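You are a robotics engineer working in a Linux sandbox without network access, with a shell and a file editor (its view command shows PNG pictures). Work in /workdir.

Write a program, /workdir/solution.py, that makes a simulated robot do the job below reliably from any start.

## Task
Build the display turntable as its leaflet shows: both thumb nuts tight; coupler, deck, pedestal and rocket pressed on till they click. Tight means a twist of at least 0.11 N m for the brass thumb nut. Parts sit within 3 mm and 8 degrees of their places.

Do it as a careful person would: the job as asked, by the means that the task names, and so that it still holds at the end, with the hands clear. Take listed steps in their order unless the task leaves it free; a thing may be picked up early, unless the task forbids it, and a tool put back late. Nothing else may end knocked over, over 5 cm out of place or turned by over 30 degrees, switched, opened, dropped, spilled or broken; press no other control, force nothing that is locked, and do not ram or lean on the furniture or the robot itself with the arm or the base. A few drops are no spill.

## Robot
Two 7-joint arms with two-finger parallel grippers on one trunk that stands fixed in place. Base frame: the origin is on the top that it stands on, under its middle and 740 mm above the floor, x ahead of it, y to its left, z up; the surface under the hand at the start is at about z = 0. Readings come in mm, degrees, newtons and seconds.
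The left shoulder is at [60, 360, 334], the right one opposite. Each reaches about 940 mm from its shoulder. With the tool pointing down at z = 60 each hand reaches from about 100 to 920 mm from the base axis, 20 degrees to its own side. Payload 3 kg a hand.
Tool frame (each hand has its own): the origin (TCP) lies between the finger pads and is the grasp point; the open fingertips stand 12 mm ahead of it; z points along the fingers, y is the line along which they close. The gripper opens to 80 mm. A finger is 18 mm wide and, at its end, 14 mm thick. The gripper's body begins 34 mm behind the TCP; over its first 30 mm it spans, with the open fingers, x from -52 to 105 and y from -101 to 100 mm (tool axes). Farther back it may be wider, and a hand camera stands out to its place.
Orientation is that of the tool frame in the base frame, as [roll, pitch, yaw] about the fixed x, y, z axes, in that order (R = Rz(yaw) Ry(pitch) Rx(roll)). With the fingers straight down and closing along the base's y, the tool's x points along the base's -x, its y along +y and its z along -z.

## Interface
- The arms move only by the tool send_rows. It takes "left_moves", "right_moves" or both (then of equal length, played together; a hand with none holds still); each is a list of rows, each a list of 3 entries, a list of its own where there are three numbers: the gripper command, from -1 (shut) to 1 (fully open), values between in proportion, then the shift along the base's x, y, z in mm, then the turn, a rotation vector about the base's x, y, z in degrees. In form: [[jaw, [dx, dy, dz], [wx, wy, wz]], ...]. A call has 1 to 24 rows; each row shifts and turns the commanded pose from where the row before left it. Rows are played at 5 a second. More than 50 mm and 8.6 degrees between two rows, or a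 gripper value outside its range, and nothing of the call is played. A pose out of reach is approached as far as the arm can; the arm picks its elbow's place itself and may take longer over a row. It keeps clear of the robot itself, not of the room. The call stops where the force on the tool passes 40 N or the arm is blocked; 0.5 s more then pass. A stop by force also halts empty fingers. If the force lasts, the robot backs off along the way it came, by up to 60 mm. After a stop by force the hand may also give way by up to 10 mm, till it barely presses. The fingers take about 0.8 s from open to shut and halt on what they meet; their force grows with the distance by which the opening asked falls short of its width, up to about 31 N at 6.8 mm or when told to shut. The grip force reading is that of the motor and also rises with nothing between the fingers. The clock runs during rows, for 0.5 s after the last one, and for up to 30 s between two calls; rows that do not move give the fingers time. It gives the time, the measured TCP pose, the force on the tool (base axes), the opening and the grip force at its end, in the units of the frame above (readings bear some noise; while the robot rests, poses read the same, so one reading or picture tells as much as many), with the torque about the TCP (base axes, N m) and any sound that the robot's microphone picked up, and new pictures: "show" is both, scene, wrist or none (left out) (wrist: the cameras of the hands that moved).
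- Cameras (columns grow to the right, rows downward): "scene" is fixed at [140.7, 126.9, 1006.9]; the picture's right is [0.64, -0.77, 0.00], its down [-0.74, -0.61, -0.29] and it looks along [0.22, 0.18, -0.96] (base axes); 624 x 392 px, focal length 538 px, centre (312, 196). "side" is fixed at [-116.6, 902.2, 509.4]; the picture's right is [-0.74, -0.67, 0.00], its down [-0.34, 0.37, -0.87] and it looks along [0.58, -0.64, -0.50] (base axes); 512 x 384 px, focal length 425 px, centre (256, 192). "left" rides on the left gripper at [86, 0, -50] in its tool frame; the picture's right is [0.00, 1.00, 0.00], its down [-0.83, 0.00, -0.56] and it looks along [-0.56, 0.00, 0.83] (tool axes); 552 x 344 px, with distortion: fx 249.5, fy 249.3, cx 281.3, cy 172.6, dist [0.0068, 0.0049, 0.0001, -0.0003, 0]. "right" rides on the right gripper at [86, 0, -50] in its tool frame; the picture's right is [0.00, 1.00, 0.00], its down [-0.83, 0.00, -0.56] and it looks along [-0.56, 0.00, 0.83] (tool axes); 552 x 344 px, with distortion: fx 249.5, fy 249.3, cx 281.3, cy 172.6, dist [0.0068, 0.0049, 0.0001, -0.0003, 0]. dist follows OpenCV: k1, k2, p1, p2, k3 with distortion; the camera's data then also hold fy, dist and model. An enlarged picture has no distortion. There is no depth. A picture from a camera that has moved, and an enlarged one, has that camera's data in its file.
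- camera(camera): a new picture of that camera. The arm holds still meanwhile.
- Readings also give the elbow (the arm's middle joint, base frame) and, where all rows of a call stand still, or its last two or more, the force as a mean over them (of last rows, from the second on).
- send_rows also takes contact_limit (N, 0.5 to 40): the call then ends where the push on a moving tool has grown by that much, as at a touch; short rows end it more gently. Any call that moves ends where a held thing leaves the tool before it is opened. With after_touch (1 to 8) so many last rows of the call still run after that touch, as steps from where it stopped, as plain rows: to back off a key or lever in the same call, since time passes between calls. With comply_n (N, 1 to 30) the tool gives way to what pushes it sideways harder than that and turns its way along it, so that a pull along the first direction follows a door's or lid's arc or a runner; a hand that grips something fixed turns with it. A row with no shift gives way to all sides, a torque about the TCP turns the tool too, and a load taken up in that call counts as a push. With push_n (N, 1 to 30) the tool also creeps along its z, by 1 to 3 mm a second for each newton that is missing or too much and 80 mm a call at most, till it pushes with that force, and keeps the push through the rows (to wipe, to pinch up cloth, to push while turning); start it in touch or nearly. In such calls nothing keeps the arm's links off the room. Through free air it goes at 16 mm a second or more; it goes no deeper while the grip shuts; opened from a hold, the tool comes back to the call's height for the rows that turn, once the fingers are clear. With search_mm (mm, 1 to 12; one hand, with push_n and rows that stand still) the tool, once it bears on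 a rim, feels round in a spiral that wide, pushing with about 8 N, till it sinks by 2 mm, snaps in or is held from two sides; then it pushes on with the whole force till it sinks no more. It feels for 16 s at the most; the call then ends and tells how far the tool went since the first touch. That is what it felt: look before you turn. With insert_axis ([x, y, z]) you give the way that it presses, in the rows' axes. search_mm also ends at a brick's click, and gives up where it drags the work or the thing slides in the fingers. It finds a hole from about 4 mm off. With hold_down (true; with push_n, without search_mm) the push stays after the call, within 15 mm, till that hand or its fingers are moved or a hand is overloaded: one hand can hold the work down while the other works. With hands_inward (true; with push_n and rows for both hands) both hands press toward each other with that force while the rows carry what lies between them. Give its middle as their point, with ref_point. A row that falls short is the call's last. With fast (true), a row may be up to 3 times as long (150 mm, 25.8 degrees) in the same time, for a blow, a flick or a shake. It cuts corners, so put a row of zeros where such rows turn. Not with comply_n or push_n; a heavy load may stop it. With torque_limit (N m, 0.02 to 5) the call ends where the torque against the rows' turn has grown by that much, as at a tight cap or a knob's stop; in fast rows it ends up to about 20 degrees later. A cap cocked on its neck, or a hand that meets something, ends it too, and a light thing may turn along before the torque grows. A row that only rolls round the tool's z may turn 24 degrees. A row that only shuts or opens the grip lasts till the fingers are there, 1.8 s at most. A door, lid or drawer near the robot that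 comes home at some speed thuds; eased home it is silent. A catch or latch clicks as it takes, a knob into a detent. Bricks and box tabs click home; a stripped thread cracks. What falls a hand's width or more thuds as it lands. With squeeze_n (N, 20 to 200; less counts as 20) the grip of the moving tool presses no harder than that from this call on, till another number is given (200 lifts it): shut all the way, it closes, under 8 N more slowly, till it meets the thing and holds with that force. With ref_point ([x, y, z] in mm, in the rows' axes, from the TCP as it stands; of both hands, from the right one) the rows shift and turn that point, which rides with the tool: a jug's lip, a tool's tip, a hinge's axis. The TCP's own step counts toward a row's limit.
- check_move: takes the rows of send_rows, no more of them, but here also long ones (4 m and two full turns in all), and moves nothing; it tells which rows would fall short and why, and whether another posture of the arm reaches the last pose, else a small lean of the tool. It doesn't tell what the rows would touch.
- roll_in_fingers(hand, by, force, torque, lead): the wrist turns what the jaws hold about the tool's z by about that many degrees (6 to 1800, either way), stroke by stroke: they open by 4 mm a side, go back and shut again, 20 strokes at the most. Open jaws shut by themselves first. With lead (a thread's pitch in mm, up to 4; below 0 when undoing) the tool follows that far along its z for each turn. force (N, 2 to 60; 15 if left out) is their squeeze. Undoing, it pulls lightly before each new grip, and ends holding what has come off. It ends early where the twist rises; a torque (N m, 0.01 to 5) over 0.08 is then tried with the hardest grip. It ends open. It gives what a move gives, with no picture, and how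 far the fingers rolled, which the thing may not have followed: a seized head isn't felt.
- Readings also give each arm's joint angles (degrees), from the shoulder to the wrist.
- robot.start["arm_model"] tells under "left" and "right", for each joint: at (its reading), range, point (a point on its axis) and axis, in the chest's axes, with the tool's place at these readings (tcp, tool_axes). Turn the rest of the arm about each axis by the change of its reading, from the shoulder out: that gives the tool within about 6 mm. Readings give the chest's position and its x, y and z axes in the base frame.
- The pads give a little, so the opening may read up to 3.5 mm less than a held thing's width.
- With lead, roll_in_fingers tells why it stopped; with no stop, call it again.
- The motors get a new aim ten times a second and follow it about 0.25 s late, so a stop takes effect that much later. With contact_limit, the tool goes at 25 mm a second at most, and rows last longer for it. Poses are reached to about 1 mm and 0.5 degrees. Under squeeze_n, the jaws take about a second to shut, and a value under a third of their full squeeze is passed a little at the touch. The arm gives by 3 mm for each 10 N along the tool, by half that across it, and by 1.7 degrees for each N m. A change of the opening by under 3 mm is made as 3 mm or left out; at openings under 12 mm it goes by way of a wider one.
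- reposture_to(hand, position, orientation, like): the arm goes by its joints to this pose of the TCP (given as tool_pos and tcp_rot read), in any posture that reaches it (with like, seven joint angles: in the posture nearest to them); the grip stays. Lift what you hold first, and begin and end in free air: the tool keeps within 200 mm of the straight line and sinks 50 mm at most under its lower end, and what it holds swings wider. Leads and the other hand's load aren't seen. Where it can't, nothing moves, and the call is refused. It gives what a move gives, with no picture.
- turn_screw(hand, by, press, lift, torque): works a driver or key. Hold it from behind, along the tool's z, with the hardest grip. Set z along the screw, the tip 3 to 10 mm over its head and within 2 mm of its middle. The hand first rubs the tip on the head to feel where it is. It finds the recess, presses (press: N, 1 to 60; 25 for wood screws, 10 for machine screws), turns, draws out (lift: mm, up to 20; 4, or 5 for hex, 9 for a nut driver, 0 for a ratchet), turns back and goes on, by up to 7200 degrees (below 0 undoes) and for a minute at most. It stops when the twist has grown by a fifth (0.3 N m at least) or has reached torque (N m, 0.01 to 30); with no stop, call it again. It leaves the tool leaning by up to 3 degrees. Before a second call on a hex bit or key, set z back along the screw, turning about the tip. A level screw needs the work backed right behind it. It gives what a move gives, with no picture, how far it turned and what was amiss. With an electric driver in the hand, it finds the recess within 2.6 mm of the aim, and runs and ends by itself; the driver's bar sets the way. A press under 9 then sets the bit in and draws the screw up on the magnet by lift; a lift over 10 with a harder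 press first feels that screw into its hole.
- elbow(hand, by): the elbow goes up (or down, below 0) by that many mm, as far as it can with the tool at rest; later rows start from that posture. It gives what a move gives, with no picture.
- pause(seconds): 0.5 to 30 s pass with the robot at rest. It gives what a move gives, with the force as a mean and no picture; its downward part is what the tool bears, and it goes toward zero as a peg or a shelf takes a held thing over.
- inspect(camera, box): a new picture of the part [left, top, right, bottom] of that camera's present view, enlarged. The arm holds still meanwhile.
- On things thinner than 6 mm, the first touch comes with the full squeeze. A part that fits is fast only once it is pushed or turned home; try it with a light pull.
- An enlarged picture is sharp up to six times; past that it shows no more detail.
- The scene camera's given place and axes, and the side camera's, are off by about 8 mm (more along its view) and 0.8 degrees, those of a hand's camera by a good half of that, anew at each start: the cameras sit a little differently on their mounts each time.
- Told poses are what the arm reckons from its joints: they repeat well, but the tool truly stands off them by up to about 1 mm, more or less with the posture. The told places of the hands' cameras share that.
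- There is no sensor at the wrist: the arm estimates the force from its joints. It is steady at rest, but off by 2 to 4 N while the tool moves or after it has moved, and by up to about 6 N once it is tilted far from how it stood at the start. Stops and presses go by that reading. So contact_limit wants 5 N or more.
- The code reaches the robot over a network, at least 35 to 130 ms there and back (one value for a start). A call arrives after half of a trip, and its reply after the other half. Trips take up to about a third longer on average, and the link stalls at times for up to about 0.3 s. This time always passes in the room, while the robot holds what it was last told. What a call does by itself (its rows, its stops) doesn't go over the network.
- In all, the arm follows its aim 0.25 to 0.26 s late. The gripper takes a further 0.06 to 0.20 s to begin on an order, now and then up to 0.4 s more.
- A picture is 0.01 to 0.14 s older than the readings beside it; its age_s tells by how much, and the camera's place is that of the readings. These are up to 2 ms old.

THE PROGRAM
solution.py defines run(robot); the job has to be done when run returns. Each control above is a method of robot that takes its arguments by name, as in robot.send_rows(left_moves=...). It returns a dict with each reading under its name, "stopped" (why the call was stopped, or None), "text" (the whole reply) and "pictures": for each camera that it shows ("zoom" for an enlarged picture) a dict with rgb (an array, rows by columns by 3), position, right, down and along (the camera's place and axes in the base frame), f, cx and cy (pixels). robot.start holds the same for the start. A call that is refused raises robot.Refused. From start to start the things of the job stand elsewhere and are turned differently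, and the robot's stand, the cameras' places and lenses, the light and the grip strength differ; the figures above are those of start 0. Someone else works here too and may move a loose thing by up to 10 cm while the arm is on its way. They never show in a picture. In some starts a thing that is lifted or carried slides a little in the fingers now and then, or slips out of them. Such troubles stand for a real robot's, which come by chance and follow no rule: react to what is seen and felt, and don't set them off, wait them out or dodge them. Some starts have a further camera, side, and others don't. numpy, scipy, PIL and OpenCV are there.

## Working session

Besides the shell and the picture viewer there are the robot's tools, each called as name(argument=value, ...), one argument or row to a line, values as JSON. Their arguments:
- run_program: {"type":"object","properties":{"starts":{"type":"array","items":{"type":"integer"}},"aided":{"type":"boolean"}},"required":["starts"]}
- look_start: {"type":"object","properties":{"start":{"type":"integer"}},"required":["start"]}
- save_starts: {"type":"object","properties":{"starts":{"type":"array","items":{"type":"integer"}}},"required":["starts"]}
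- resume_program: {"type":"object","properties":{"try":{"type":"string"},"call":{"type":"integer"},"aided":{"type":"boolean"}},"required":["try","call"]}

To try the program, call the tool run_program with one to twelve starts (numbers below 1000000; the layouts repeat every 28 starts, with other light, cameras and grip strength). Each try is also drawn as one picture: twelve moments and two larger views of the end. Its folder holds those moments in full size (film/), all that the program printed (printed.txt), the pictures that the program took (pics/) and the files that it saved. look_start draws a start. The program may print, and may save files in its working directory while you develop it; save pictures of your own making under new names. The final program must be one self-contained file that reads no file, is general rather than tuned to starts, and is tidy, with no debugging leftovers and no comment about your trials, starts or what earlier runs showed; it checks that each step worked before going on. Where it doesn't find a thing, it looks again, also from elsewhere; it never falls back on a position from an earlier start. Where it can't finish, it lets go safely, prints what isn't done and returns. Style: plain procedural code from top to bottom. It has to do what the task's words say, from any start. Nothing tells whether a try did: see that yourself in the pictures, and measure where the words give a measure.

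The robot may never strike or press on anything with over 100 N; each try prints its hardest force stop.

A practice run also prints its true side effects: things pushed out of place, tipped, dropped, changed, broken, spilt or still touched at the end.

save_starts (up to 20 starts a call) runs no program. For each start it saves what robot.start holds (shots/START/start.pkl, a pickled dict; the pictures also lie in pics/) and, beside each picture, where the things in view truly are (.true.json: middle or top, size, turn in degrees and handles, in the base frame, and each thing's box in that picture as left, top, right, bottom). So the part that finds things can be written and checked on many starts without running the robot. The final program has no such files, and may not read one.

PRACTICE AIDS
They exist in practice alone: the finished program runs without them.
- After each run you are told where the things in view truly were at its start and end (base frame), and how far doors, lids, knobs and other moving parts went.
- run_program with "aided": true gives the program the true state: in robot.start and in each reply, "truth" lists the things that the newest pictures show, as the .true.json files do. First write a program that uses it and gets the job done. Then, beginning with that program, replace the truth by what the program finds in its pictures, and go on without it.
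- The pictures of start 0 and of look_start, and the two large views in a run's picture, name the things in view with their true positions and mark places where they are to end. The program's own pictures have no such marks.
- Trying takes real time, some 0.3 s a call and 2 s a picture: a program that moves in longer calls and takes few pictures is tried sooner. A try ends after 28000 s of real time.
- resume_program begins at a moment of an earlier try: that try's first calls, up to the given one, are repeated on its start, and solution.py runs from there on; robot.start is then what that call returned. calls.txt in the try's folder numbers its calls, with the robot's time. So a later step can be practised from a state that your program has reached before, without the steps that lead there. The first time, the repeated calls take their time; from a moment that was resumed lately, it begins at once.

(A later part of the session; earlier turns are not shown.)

```bash
cd /workdir; cat src/j_handling.py
```

```text
# ---------------------------------------------------------------- handling the parts

def choose(cell, step):
    """A loose part for this step and the grasp for it; the top is searched again if none is known."""
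    for _ in range(len(STATIONS)):
        if cell.stale:
            look_over(cell)
        for thing in sorted((thing for thing in cell.things if thing.name == step.name), key=lambda thing: -thing.sureness):
            grasp = plan_grasp(cell, thing, step.seat)
            log_thing(f"plan {grasp and (round(grasp.cost), grasp.direct, vec(grasp.pose), grasp.joints.round())}", cell, thing)  #dbg
            if grasp:
                return thing, grasp
        cell.stale = True
    raise RuntimeError(f"no {step.name} is to be seen where the hand could take it")


def still_there(cell, thing, grasp):
    """Look at the thing from above. Gives the tool pose for the grasp, or None if the thing or its neighbours have moved."""
    hold = inv(grasp.pose) @ thing.pose
    look_around(cell)
    view = close_view(cell, middle_of(thing), 1.2 * thing.shape.radius + 8)
    read_colours(view)
    seen = judged([view], thing)
    thing.pose, thing.sureness = seen.pose, seen.sureness
    log_thing(f"close {seen.share:.2f}", cell, thing); shot("close", view, [(thing.shape, thing.pose)])  #dbg
    there = seen.share > 0.5 and seen.sureness > 0.15
    cell.things = [other for other in cell.things if other is not thing] + [thing] * there
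    pose = thing.pose @ inv(hold)
    distance, angle = apart(pose, grasp.pose)
    room = hand_room(surroundings(cell, thing).points, pose, grasp.grip.opening, RISE)
    return pose if there and distance < 12 and angle < 15 and room > 0.8 else None


def pick_up(cell, step):
    """Take a part for this step; tells whether it is held so that it can go straight onto its seat."""
    for _ in range(5):
        thing, grasp = choose(cell, step)
        hover_over(cell, grasp)
        pose = still_there(cell, thing, grasp)
        if pose is not None:
            break
        leave(cell)
    else:
        raise RuntimeError(f"the {step.name} is never where it was seen")
    set_jaws(cell, grasp.grip.opening)
    if not (move(cell, raised(pose, 40)) and move(cell, pose, step=5, touch=9)) and apart(tool_now(cell), pose)[0] > 2.5:
        raise RuntimeError(f"something is in the way of the fingers at the {step.name}")
    set_jaws(cell, 0)
    if not -3.6 < cell.now["left_opening"] - grasp.grip.width < 1.5:
        set_jaws(cell, grasp.grip.opening)
        raise RuntimeError(f"the fingers have not closed on the {step.name} as they should")
    cell.things = [other for other in cell.things if other is not thing]
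    cell.held = SimpleNamespace(**vars(thing), grip=grasp.grip, hold=hold_at(pose, grasp.grip, thing))
    leave(cell)
    return grasp.direct


def let_go(cell):
    """Open the fingers and draw the hand up off the part."""
    opening, cell.held = cell.held.grip.release, None
    set_jaws(cell, opening)
    lift(cell)


def set_down(cell, step):
    """Put the held part on a bare spot of the top."""
    part = cell.held
    for _ in range(4):
        measure_hold(cell)
        way = plan_set_down(cell, part, part.hold, part.grip.release, step.seat)
        if not way:
            break
        log("set down", vec(way.pose), way.joints.round(), bool(way.onward))  #dbg
        hover_over(cell, way)
        look_around(cell)
        points = surroundings(cell).points
        nearest = norm(points[:, :2] - moved(way.result, part.shape.middle)[:2], axis=1).min()
        if nearest > way.radius + 3 and hand_room(points, way.pose, part.grip.release, RISE) > 0.8:
            move(cell, raised(way.pose, 15))
            move(cell, raised(way.pose, -3), step=2, touch=6)
            let_go(cell)
            cell.things.append(thing_at(part.name, way.result))
            look_around(cell)
            return leave(cell)
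        leave(cell)
    raise RuntimeError(f"there is no place to put the {part.name} down")


def hover_over_seat(cell, step):
    """Bring the held part over its seat, wherever the plinth now stands; gives the seat, turned as suits the arm."""
    part = cell.held
    for _ in range(3):
        way = plan_mount(cell, surroundings(cell), part.name, step.seat, part.hold, part.grip.release)
        if not way:
            break
        log("mount", vec(way.pose), way.joints.round(), round(way.cost))  #dbg
        hover_over(cell, way)
        if not measure_hold(cell) or slant_of(part.hold) > KINDS[part.name].most_slant + 6:
            break
        if not track_plinth(cell):
            leave(cell)
            look_over(cell)
        else:
            pose = cell.plinth.pose @ way.seat @ inv(part.hold)
            distance, angle = apart(pose, way.pose)
            if distance < 15 and angle < 10 and hand_room(surroundings(cell).points, pose, part.grip.release, RISE) > 0.5:
                return way.seat
            leave(cell)
    raise RuntimeError(f"the {part.name} can't be brought to its seat as it is held")


def press_on(cell, seat):
    """Lower the held part onto its seat and push it home."""
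    part, known = cell.held, KINDS[cell.held.name]

    def above(height):
        return raised(cell.plinth.pose @ seat @ inv(part.hold), height)

    def gap():
        return tool_now(cell)[2, 3] - above(0)[2, 3]

    for _ in range(3):
        move(cell, above(min(known.depth + 22, gap())))
        move(cell, above(known.depth + 7), step=5, touch=9)
        measure_hold(cell)
        track_plinth(cell)
        sharpen_on(cell, raised(seat, known.depth), max(24, part.shape.radius))
        move(cell, above(known.depth + 2.5), step=5)
        cell.heard = ""
        move(cell, above(-1.5), step=1, touch=7)
        log("gap", round(gap(), 1), "of", known.depth)  #dbg
        if gap() > known.depth - 2:
            push(cell, 8, search_mm=3)
            log("gap after search", round(gap(), 1))  #dbg
        for force in (8, 14, 22, 30, 30) if known.clicks else (8, 14):
            if gap() < known.depth - 2 and not ("snap" in cell.heard if known.clicks else gap() < 1.2):
                push(cell, force)
                log("gap at", force, round(gap(), 1), cell.heard)  #dbg
        if gap() < known.depth - 2:
            return
    raise RuntimeError(f"the {part.name} doesn't go onto its seat")


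def rebuild_model(cell):
    cell.plinth.shape = joined([(SHAPES["plinth"], np.eye(4))] + [(SHAPES[name], seat) for name, seat in cell.built])


def install(cell, step):
    """Fetch a part, take it anew if need be, put it on its seat, and see that it sits there."""
    known = KINDS[step.name]
    for _ in range(4):
        if pick_up(cell, step):
            break
        set_down(cell, step)
    else:
        raise RuntimeError(f"there is no grasp that brings the {step.name} to its seat")
    seat = hover_over_seat(cell, step)
    press_on(cell, seat)
    clicked = "snap" in cell.heard
    let_go(cell)
    if hand_room(surroundings(cell).points, cell.aim, WIDE_OPEN) > 4:
        set_jaws(cell, WIDE_OPEN)
    cell.built.append((step.name, seat))
    rebuild_model(cell)
    pose = seen_on_seat(cell, step.name, seat, np.arange(0, known.depth + 3, 3))
    if pose is None or apart(pose, cell.plinth.pose @ seat)[0] > 2.2 or known.clicks and not clicked:
        cell.built.pop()
        rebuild_model(cell)
        cell.stale = pose is None
        cell.things += [] if pose is None else [thing_at(step.name, pose, 2)]
        raise RuntimeError(f"the {step.name} is not home on its seat")
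    leave(cell)


def nut_height(cell, seat):
    """How far the nut on this stud still stands above the motor's ear."""
    pose = seen_on_seat(cell, "nut", seat, (-4.5, -2.5, 0))
    if pose is None:
        raise RuntimeError("the nut is not to be seen on its stud")
    return pose[2, 3] - cell.plinth.pose[2, 3] - NUT_TIGHT


def tighten(cell, step):
    """Spin the nut down its stud, then turn it till the wrist feels it tight."""
    number = next(k for k, (name, seat) in enumerate(cell.built) if name == "nut" and norm((seat - step.seat)[:2, 3]) < 1)
    seat = cell.built[number][1]
    way = plan_strokes(cell, cell.plinth.pose @ seat)
    if not way:
        raise RuntimeError("the fingers have no room to turn the nut")
    log("strokes", way.sweep, vec(way.pose), way.joints.round())  #dbg
    hold = inv(way.pose) @ cell.plinth.pose @ seat
    hover_over(cell, way)
    set_jaws(cell, WIDE_OPEN)
    height = nut_height(cell, seat)
    if apart(cell.aim, way.hover)[0] > 1:
        hover_over(cell, way)
    sharpen_on(cell, seat, 24)
    seat = raised(seat, NUT_TIGHT - seat[2, 3])
    start = cell.plinth.pose @ seat @ inv(hold)
    set_jaws(cell, NUT_OPENING)
    if not (move(cell, raised(start, 30)) and move(cell, raised(start, height), step=4, touch=9)):
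        raise RuntimeError("something is in the way of the fingers at the nut")
    count, sink = way.sweep // 24, THREAD_PITCH * way.sweep / 360
    stroke = [row(0), *[row(0, turn=-24 * UP)] * count, row(NUT_OPENING), *[row(NUT_OPENING, -sink / count * UP, 24 * UP)] * count]
    strokes = max(0, int((height - 0.9) / sink))
    if not play(cell, stroke * strokes):
        cell.aim = tool_now(cell)
        raise RuntimeError("the hand was stopped while it spun the nut")
    height, stops = height - strokes * sink, 0
    for _ in range(int(1500 / way.sweep)):
        reply = call(cell, "roll_in_fingers", hand="left", by=min(way.sweep, 110), force=60, torque=NUT_TORQUE, lead=THREAD_PITCH)
        cell.aim, height = tool_now(cell), max(0, height - sink)
        stops = stops + 1 if "twist" in (reply["stopped"] or "") else 0
        if stops == 2:
            break
        move(cell, raised(start, height))
    move(cell, raised(start, height))
    lift(cell)
    set_jaws(cell, WIDE_OPEN)
    height = nut_height(cell, seat)
    cell.built[number] = "nut", raised(seat, max(0, height) * (height > 1))
    rebuild_model(cell)
    if stops < 2 or height > 1.2:
        raise RuntimeError("the nut has not come tight")
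    leave(cell)


def recover(cell, step):
    """Get the hand free and empty after something has gone wrong."""
    if not cell.held:
        set_jaws(cell, max(cell.opening, cell.now["left_opening"] + 7) if cell.opening == 0 else cell.opening)
    leave(cell)
    if cell.held:
        set_down(cell, step)


def run(robot):
    lens = robot.start["pictures"]["left"]
    camera = frame(lens["position"], Rotation.from_matrix(np.c_[lens["right"], lens["down"], lens["along"]]).as_rotvec(degrees=True))
    plinth = thing_at("plinth", frame((0, 0, -999)))
    cell = SimpleNamespace(
        robot=robot, now=dict(robot.start), heard="", at_rest=True, opening=WIDE_OPEN, held=None, goal=np.eye(4), failed=[],
        refused=[np.full(7, 999)],
        lens=SimpleNamespace(f=lens["f"], centre=np.array([lens["cx"], lens["cy"]]), size=np.array(lens["rgb"].shape[1::-1])),
        gains=np.ones(3, np.float32), level=False, surveys=0, stale=True, plinth=plinth, things=[plinth], built=[], steps=list(STEPS))
    cell.aim = cell.entry = cell.hover = tool_now(cell)
    cell.mount = inv(cell.aim) @ camera
    park_right_hand(cell)
    prepare_camera(cell)
    troubled = False
    while cell.steps and len(cell.failed) < 3:
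        step = cell.steps[0]
        log("=====", step.name, step.turns, cell.now["time"])  #dbg
        try:
            if troubled:
                recover(cell, step)
            (tighten if step.turns else install)(cell, step)
            cell.steps, cell.failed, troubled = cell.steps[1:], [], False
        except RuntimeError as trouble:
            print(f"Trouble: {trouble}.")
            log("TROUBLE", trouble)  #dbg
            cell.failed, troubled = cell.failed + [cell.goal], True
    print("Not done: " + ", ".join(step.name for step in cell.steps) if cell.steps else "The turntable is built.")
```

```bash
cd /workdir; cat src/a_geometry.py src/b_shapes.py src/c_vision.py src/d_parts.py
```

```text
"""Build the display turntable: spacers, motor, thumb nuts, roller posts, coupler, deck, pedestal, rocket.

Every part has a small solid model. The hand cameras find the parts by matching these models to the
pictures, and each move is checked against them before it is made. Lengths are in mm and angles in
degrees; a pose is a 4 x 4 matrix in the base frame.
"""
from itertools import product
from types import SimpleNamespace

import cv2
import numpy as np
from numpy.linalg import inv, norm
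from scipy.spatial import ConvexHull, cKDTree
from scipy.spatial.transform import Rotation

UP = np.array([0.0, 0.0, 1.0])


def changed(record, **fields):
    return SimpleNamespace(**{**vars(record), **fields})


# ---------------------------------------------------------------- poses

def unit(v):
    return v / np.maximum(norm(v, axis=-1, keepdims=True), 1e-9)


def frame(at=(0, 0, 0), turn=(0, 0, 0)):
    pose = np.eye(4)
    pose[:3, :3] = cv2.Rodrigues(np.radians(np.array(turn, float)))[0]
    pose[:3, 3] = at
    return pose


def spin(angle):
    return frame(turn=(0, 0, angle))


def raised(pose, height):
    return frame((0, 0, height)) @ pose


def pointing_down(at, yaw, pitch=0):
    """A tool pose. With a pitch above 0 the hand leans away from its camera, which then rides high."""
    return frame(at, (0, 0, yaw)) @ frame(turn=(0, 180 + pitch, 0))


def moved(pose, points):
    return np.asarray(points, float) @ pose[:3, :3].T + pose[:3, 3]


def turn_of(pose):
    return Rotation.from_matrix(pose[:3, :3]).as_rotvec(degrees=True)


def lean_of(pose):
    return np.degrees(np.arccos(np.clip(pose[2, 2], -1, 1)))


def apart(a, b):
    """The distance and the angle between two poses."""
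    return norm(a[:3, 3] - b[:3, 3]), norm(turn_of(inv(a) @ b))


# ---------------------------------------------------------------- solid models

def box(xs, ys, zs):
    return np.array([[x, y, z] for x in xs for y in ys for z in zs], float)


def ring(radius, z, at=(0, 0)):
    count = int(np.clip(4 * np.ceil(2.6 * np.sqrt(radius)), 16, 96))
    angle = np.arange(count) * 2 * np.pi / count
    radius *= 2 / (1 + np.cos(np.pi / count))
    return np.c_[at[0] + radius * np.cos(angle), at[1] + radius * np.sin(angle), np.full(count, float(z))]


def lathe(profile, at=(0, 0)):
    widest = max(radius for radius, _ in profile)
    return np.vstack([(ring(widest, 0) * radius / widest) + [*at, z] for radius, z in profile])


def fourfold(colour, points, first=0):
    return [(colour, moved(spin(first + 90 * k), points)) for k in range(4)]


def inside(planes, points):
    return (points @ planes[:, :3].T + planes[:, 3]).max(1) < 0


def edge_rows(a, b, normal_1, normal_2, step):
    """Points along an edge, each with the edge's way, its two face normals and its share of the length."""
    count = max(1, round(norm(b - a) / step))
    points = a + (np.arange(count)[:, None] + 0.5) / count * (b - a)
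    return np.c_[points, np.tile([*unit(b - a), *normal_1, *normal_2, norm(b - a) / count], (count, 1))]


def make_shape(solids, marks=(), step=1.0):
    """A model from convex solids (colour, corners) and flat marks (corners, normal).

    A solid without a colour takes up room and hides things, but is not looked for in a picture.
    """
    hulls = [ConvexHull(points) for _, points in solids]
    planes = [np.unique(hull.equations.round(5), axis=0) for hull in hulls]
    edges, skin = [np.zeros((0, 13))], []
    for k, ((colour, points), hull) in enumerate(zip(solids, hulls)):
        normals, rows = hull.equations[:, :3], []
        for i, (corners, neighbours) in enumerate(zip(hull.simplices, hull.neighbors)):
            n = int(np.ptp(points[corners], axis=0).max() / (3 * step)) + 1
            skin.append(np.array([(a, b, n - a - b) for a in range(n + 1) for b in range(n + 1 - a)]) @ points[corners] / n)
            rows += [edge_rows(*points[np.delete(corners, c)], normals[i], normals[j], step)
                     for c, j in enumerate(neighbours) if j > i and normals[i] @ normals[j] < 0.99999]
        rows = np.vstack(rows)
        for other in [planes[j] for j in range(len(solids)) if j != k and solids[j][0] == colour]:
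            at, a, b = rows[:, :3], 0.3 * rows[:, 6:9], 0.3 * rows[:, 9:12]
            seam = (inside(other, at + a - b) | inside(other, at - a + b)) & ~inside(other, at + a + b)
            rows = rows[~seam]
        if colour:
            edges.append(rows)
    for points, normal in marks:
        edges += [edge_rows(a, b, normal, normal, step) for a, b in zip(points, np.roll(points, -1, 0))]
    edges, skin = np.vstack(edges), np.vstack(skin)
    bend = (edges[:, 6:9] * edges[:, 9:12]).sum(1)
    corners = np.vstack([points for _, points in solids])
    middle = (corners.min(0) + corners.max(0)) / 2
    return SimpleNamespace(
        solids=solids, marks=list(marks), planes=planes, corners=corners, middle=middle,
        radius=norm(corners - middle, axis=1).max(), at=edges[:, :3], way=edges[:, 3:6], normal_1=edges[:, 6:9],
        normal_2=edges[:, 9:12], length=edges[:, 12], sharp=(bend < 0.8) | (bend > 0.99999),
        skin=skin[np.unique((skin / (2 * step)).round(), axis=0, return_index=True)[1]])


def joined(pieces):
    """One model of several pieces, each given as (shape, pose)."""
    return make_shape([(colour, moved(pose, points)) for shape, pose in pieces for colour, points in shape.solids],
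                      [(moved(pose, points), pose[:3, :3] @ normal) for shape, pose in pieces for points, normal in shape.marks], 1.2)


def bore(radius, top):
    return [(ring(radius, top), UP), (ring(radius, 0), -UP)]


TOP = 26.5
STUDS = [(14, 31.5), (14, -31.5)]
STUD_SOLIDS = [("black", lathe([(1.95, TOP), (1.95, 55.7), (1.3, 56.5)], at)) for at in STUDS]
FIN = np.array([[x, y, z] for x, z in ((8, 8.2), (22.1, -0.5), (22.1, 12.2), (11, 30)) for y in (-1, 1)])
SHAPES = {
    "plinth": make_shape(
        [(None, box((-90, 90), (-90, 90), (0, TOP - 0.5))), ("white", box((-88.8, 88.8), (-88.8, 88.8), (TOP - 0.3, TOP)))]
        + STUD_SOLIDS + fourfold("card", box((65, 71), (-6, 6), (TOP, TOP + 8.8)), 45), step=1.2),
    "spacer": make_shape([("blue", lathe([(6.2, 0), (6.2, 19.5)]))], bore(2.35, 19.5), 0.6),
    "motor": make_shape(
        [("teal", lathe([(24, 0), (24, 19.5)])), ("teal", lathe([(5.1, 19.5), (5.1, 25.5)], (-14, 0))),
         ("teal", lathe([(3.3, 25.5), (3.3, 34.7)], (-14, 0))), ("teal", box((18.5, 29.4), (-13.2, 13.2), (0.6, 18.4))),
         ("teal", box((29.4, 39.3), (-11.5, 11.5), (4, 18.4))), (None, box((39.3, 47), (-8, 8), (10, 12)))]
        + [("teal", np.r_[lathe([(5.9, 18), (5.9, 19.5)], (0, side * 31.2)), box((-9.5, 9.5), (side * 21.3,), (18, 19.5))])
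           for side in (1, -1)], [(ring(2.37, 19.5, (0, side * 31.5)), UP) for side in (1, -1)], 0.8),
    "nut": make_shape([("brass", lathe([(9, 3.7), (9, 12.7)])), ("brass", lathe([(6, 0), (6, 3.7)]))], bore(2.35, 12.7), 0.6),
    "post": make_shape(
        [("black", box((-10, 10), (-7, 7), (0, 24))),
         ("white", moved(frame((0, 0, 33), (90, 0, 0)), lathe([(7, -3.25), (8, -2.25), (8, 2.25), (7, 3.25)])))]
        + [("black", box((-4.8, 4.8), (side * 3.6, side * 6.8), (24, 36.5))) for side in (1, -1)], step=0.8),
    "coupler": make_shape(
        [("black", lathe([(8.4, 0), (8.4, 10.8)])), ("black", lathe([(10.4, 10.8), (10.4, 13.4)])),
         ("black", lathe([(4.9, 13.4), (4.9, 24.3), (3.7, 25.5)]))]
        + fourfold("black", box((9, 38), (-3.7, 3.7), (10.8, 13.4))), step=0.8),
    "deck": make_shape([("card", lathe([(80, 0), (80, 4)])), ("card", lathe([(15, 4), (15, 18.6)]))], step=1.5),
    "pedestal": make_shape(
        [("black", lathe([(21.9, 0), (21.9, 21), (14, 26.5)])), ("black", lathe([(14, 26.5), (14, 30)])),
         ("brass", lathe([(4, 30), (4, 40), (3, 41)]))], [(ring(15.3, 0), -UP)]),
    "rocket": make_shape(
        [("steel", lathe([(9.5, 0), (9.5, 11.6)])), ("white", lathe([(9.5, 11.6), (12.05, 22), (12.55, 40), (12.03, 58)])),
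         ("red", lathe([(12.03, 58), (7.86, 74.8), (1.4, 86.6)]))] + fourfold("red", FIN), [(ring(4.33, 0), -UP)]),
    "rack": make_shape([("black", box((-60.5, 60.5), (-13.5, 13.5), (0, 7.8)))]
                       + [(None, lathe([(1.55, 7.8), (1.55, 13.4)], (x, 0))) for x in (-45, -15, 15, 45)], step=1.2),
    "leaflet": make_shape([("white", np.array([[x, y + d, z] for x in (-210, 210) for y, z in ((-96, 0), (90, 265)) for d in (0, 2)]))],
                          step=4),
}


def finger_boxes(opening):
    """The room that the two fingers take up, as (low corner, high corner) in the tool frame."""
    half = opening / 2
    return np.array([np.sort([(-wide, side * half, back), (wide, side * (half + thick), front)], axis=0) for side in (1, -1)
                     for wide, thick, back, front in ((9.2, 14.5, -9, 11.8), (11, 27, -40, -9))])


def finger_shape(opening):
    return make_shape([(None, box(*corners.T)) for corners in finger_boxes(opening - 0.6)], step=5)

# ---------------------------------------------------------------- matching models to pictures

def project(view, points):
    seen = moved(inv(view.camera), points)
    return seen[..., :2] / np.maximum(seen[..., 2:], 1) * view.f + view.centre


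def hidden(shape, points, eye):
    """Which points the shape hides from the eye; all in the shape's frame."""
    rays = eye - points
    points = points + 0.4 * unit(rays)
    covered = np.zeros(len(points), bool)
    for (_, corners), planes in zip(shape.solids, shape.planes):
        middle = corners.mean(0)
        near = np.flatnonzero(norm(np.cross(middle - points, unit(rays)), axis=1) < norm(corners - middle, axis=1).max())
        slope = rays[near] @ planes[:, :3].T
        reach = -(points[near] @ planes[:, :3].T + planes[:, 3] + 0.03) / np.where(abs(slope) < 1e-9, 1e-9, slope)
        covered[near] |= np.where(slope < 0, reach, 0).max(1, initial=0) < np.where(slope >= 0, reach, 1).min(1, initial=1)
    return covered


def outline(view, shape, pose, screens=()):
    """The edge points of the shape that the view should show: their indices, pixels, normals and weights."""
    eye = moved(inv(pose), view.camera[:3, 3])
    front_1, front_2 = (((eye - shape.at) * normal).sum(1) > 0 for normal in (shape.normal_1, shape.normal_2))
    index = np.flatnonzero((front_1 != front_2) | (shape.sharp & front_1))
    pixels = project(view, moved(pose, shape.at[index]))
    index = index[((pixels > 4) & (pixels < view.size - 5)).all(1)]
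    for screen, place in [(shape, pose), *view.screens, *screens]:
        index = index[~hidden(screen, moved(inv(place) @ pose, shape.at[index]), moved(inv(place), view.camera[:3, 3]))]
    pixels = project(view, moved(pose, shape.at[index]))
    way = unit(project(view, moved(pose, shape.at[index] + 0.1 * shape.way[index])) - pixels)
    return index, pixels, way[:, ::-1] * [-1, 1], shape.length[index] * np.where((front_1 & front_2)[index], 0.4, 1)


def nearest_edges(view, pixels, normals, reach):
    """How far along its normal each pixel has a clear edge, and how clear that is (0 to 1)."""
    steps = np.arange(-reach - 1.5, reach + 1.6, 0.5)
    lines = pixels[:, None] + steps[None, :, None] * normals[:, None]
    beside = (normals[:, ::-1] * [1, -1])[:, None]
    colour = sum(cv2.remap(view.image, np.float32(lines + k * beside), None, cv2.INTER_LINEAR, borderMode=cv2.BORDER_REPLICATE)
                 for k in (-1.5, 0, 1.5)) / 3
    change, steps = norm(colour[:, 4:] - colour[:, :-4], axis=2), steps[3:-3]
    peak = (change[:, 1:-1] >= change[:, :-2]) & (change[:, 1:-1] > change[:, 2:])
    best = np.argmax(peak * np.sqrt(np.minimum(change[:, 1:-1], 60)) * np.exp(-0.7 * (steps / reach) ** 2), 1)
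    each = np.arange(len(pixels))
    before, at, after = (change[each, best + k] for k in range(3))
    fine = 0.25 * np.clip((before - after) / np.minimum(before - 2 * at + after, -1e-6), -1, 1)
    return steps[best] + fine, np.clip((at - 3) / 12, 0, 1) * peak[each, best]


def fit(views, shape, pose, spread, reach, axes=np.eye(3), about=None, screens=()):
    """Move the shape's outline onto the edges in the views; gives its pose and the share of the outline that matches.

    `spread` tells how far it is likely to be shifted along and turned round `axes`, at the model's point `about`.
    """
    pose, total, prior = pose.copy(), np.zeros(6), 1 / np.maximum(spread, 1e-3) ** 2
    for reach in np.geomspace(reach, 0.3, 6):
        pivot = moved(pose, shape.middle if about is None else about)
        rows, whole = [], 0
        for view in views:
            index, pixels, normals, weight = outline(view, shape, pose, screens)
            if len(index):
                points = moved(pose, shape.at[index])
                seen = moved(inv(view.camera), points)
                pixel_size = seen[:, 2] / view.f
                offset, clear = nearest_edges(view, pixels, normals, max(2, reach / np.median(pixel_size)))
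                pull = np.c_[normals, -(normals * seen[:, :2]).sum(1) / seen[:, 2]] @ view.camera[:3, :3].T
                rows.append(np.c_[pull @ axes, np.radians(np.cross(points - pivot, pull)) @ axes, offset * pixel_size,
                                  clear * weight, pixel_size])
                whole += weight.sum()
        if whole < 10:
            return pose, 0.0
        rows = np.vstack(rows)
        slopes, (offset, weight, pixel_size), step = rows[:, :6], rows[:, 6:].T, np.zeros(6)
        for share in (0.8, 0.5, 0.3, 0.25):
            scale = np.maximum(0.6 * pixel_size, reach * share)
            trust = 0.3 * weight / scale ** 2 / (1 + ((offset - slopes @ step) / scale) ** 2) ** 2
            step = np.linalg.solve(slopes.T @ (slopes * trust[:, None]) + np.diag(prior), slopes.T @ (trust * offset) - prior * total)
        total += step
        pose = frame(pivot + axes @ step[:3], axes @ step[3:]) @ frame(-pivot) @ pose
    return pose, float(weight[abs(offset - slopes @ step) < np.maximum(1.2 * pixel_size, 0.2)].sum() / whole)


def painted(view, shape, pose, colours, size, corner=(0, 0)):
    """A picture of the shape that holds, at each pixel, 1 + the place of its colour in `colours`."""
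    canvas = np.zeros(size[::-1], np.uint8)
    solids = [(colour, moved(pose, points)) for colour, points in shape.solids if colour in colours]
    for colour, points in sorted(solids, key=lambda solid: solid[1][:, 2].mean()):
        hull = cv2.convexHull(np.int32((project(view, points) - corner) * 16))
        cv2.fillConvexPoly(canvas, hull, colours.index(colour) + 1, cv2.LINE_8, 4)
    return canvas



# ---------------------------------------------------------------- what is known about the things

def grip(width, heights, closing=None, at=(0, 0), mounts=True):
    """A place for the middle of the pads. `closing` is the way across flat faces; a round grip has none."""
    return SimpleNamespace(width=width, heights=heights, closing=closing, at=at, mounts=mounts)


def end_grips(length):
    return [grip(length, (length / 2,), (0, 0, side), mounts=False) for side in (1, -1)]


def kind(colour, symmetry, rests=(), tops=(), grips=(), depth=0, clicks=False, most_slant=50, easy_slant=20):
    """What a kind of thing looks like and how it is handled.

    symmetry: how many turns round its axis look alike (0: all). rests: (tilt, roll) of its ways to lie.
    tops: (half length, half width, height) of what a part could fall on. depth: how far it slides onto its seat.
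    most_slant: how far the fingers may lean from its axis while it is mounted; up to easy_slant no regrasp is worth it.
    """
    return SimpleNamespace(colour=colour, symmetry=symmetry, rests=[(0, 0), *rests], tops=tops, grips=grips, depth=depth,
                           clicks=clicks, most_slant=most_slant, easy_slant=easy_slant)


KINDS = {
    "plinth": kind("white", 4, tops=[(90, 90, TOP)]),
    "leaflet": kind("white", 1),
    "rack": kind("black", 2, tops=[(60, 13, 7.8)]),
    "spacer": kind("blue", 0, [(90, 0)], depth=30, grips=[grip(12.4, (15.5, 17.5, 19.5)), *end_grips(19.5)]),
    "motor": kind("teal", 1, depth=10.5, grips=[
        grip(26.4, (11.5, 14, 17), (0, 1, 0), (30, 0)), grip(26.4, (11.5, 14, 17, 20), (0, -1, 0), (30, 0), mounts=False),
        grip(6.6, (35, 37.5, 40), at=(-14, 0), mounts=False)]),
    "nut": kind("brass", 0, [(90, 0), (180, 0)], depth=4, most_slant=3, grips=[grip(18, (12.5, 14, 15.5, 17, 7.5)), *end_grips(12.7)]),
    "post": kind("black", 2, [(90, 0), (90, 90)], depth=8.3, grips=[
        *(grip(20, (15.5, 18, 21), (side, 0, 0)) for side in (1, -1)), *(grip(14, (16, 21, 26), (0, side, 0)) for side in (1, -1))]),
    "coupler": kind("black", 4, depth=8, clicks=True, grips=[grip(9.8, (23, 25, 27, 28.5))]),
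    "deck": kind("card", 0, tops=[(70, 70, 4)], depth=11.8, clicks=True, grips=[grip(30, (13.5, 16, 18.5))]),
    "pedestal": kind("black", 0, [(90, 0)], depth=15, clicks=True, grips=[grip(43.8, (11.5, 14, 17)), grip(8, (40, 43), mounts=False)]),
    "rocket": kind("red", 4, [(102, 0), (95, 45)], depth=11, clicks=True, most_slant=62, easy_slant=62, grips=[grip(25, (46, 50, 54.5))]),
}
NUT_LOOSE, NUT_TIGHT, THREAD_PITCH, NUT_OPENING, NUT_TORQUE = 52.6, 47.8, 0.7, 24, 0.2


def steps_for(name, seats, turns=False):
    return [SimpleNamespace(name=name, seat=seat, turns=turns) for seat in seats]


# The leaflet's steps: each part with its seat on the plinth. The first nut is tried again once the second is tight.
NUT_SEATS = [frame((*stud, NUT_LOOSE)) for stud in STUDS]
STEPS = (steps_for("spacer", [frame((*stud, TOP)) for stud in STUDS]) + steps_for("motor", [frame((14, 0, 28))])
         + steps_for("nut", NUT_SEATS) + steps_for("nut", NUT_SEATS + NUT_SEATS[:1], turns=True)
         + steps_for("post", [spin(45 + 90 * k) @ frame((68, 0, 26.8), (0, 0, 90)) for k in range(4)])
         + steps_for("coupler", [frame((0, 0, 55))]) + steps_for("deck", [frame((0, 0, 68.7))])
         + steps_for("pedestal", [frame((0, 0, 72.5))]) + steps_for("rocket", [frame((0, 0, 102.4))]))
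```

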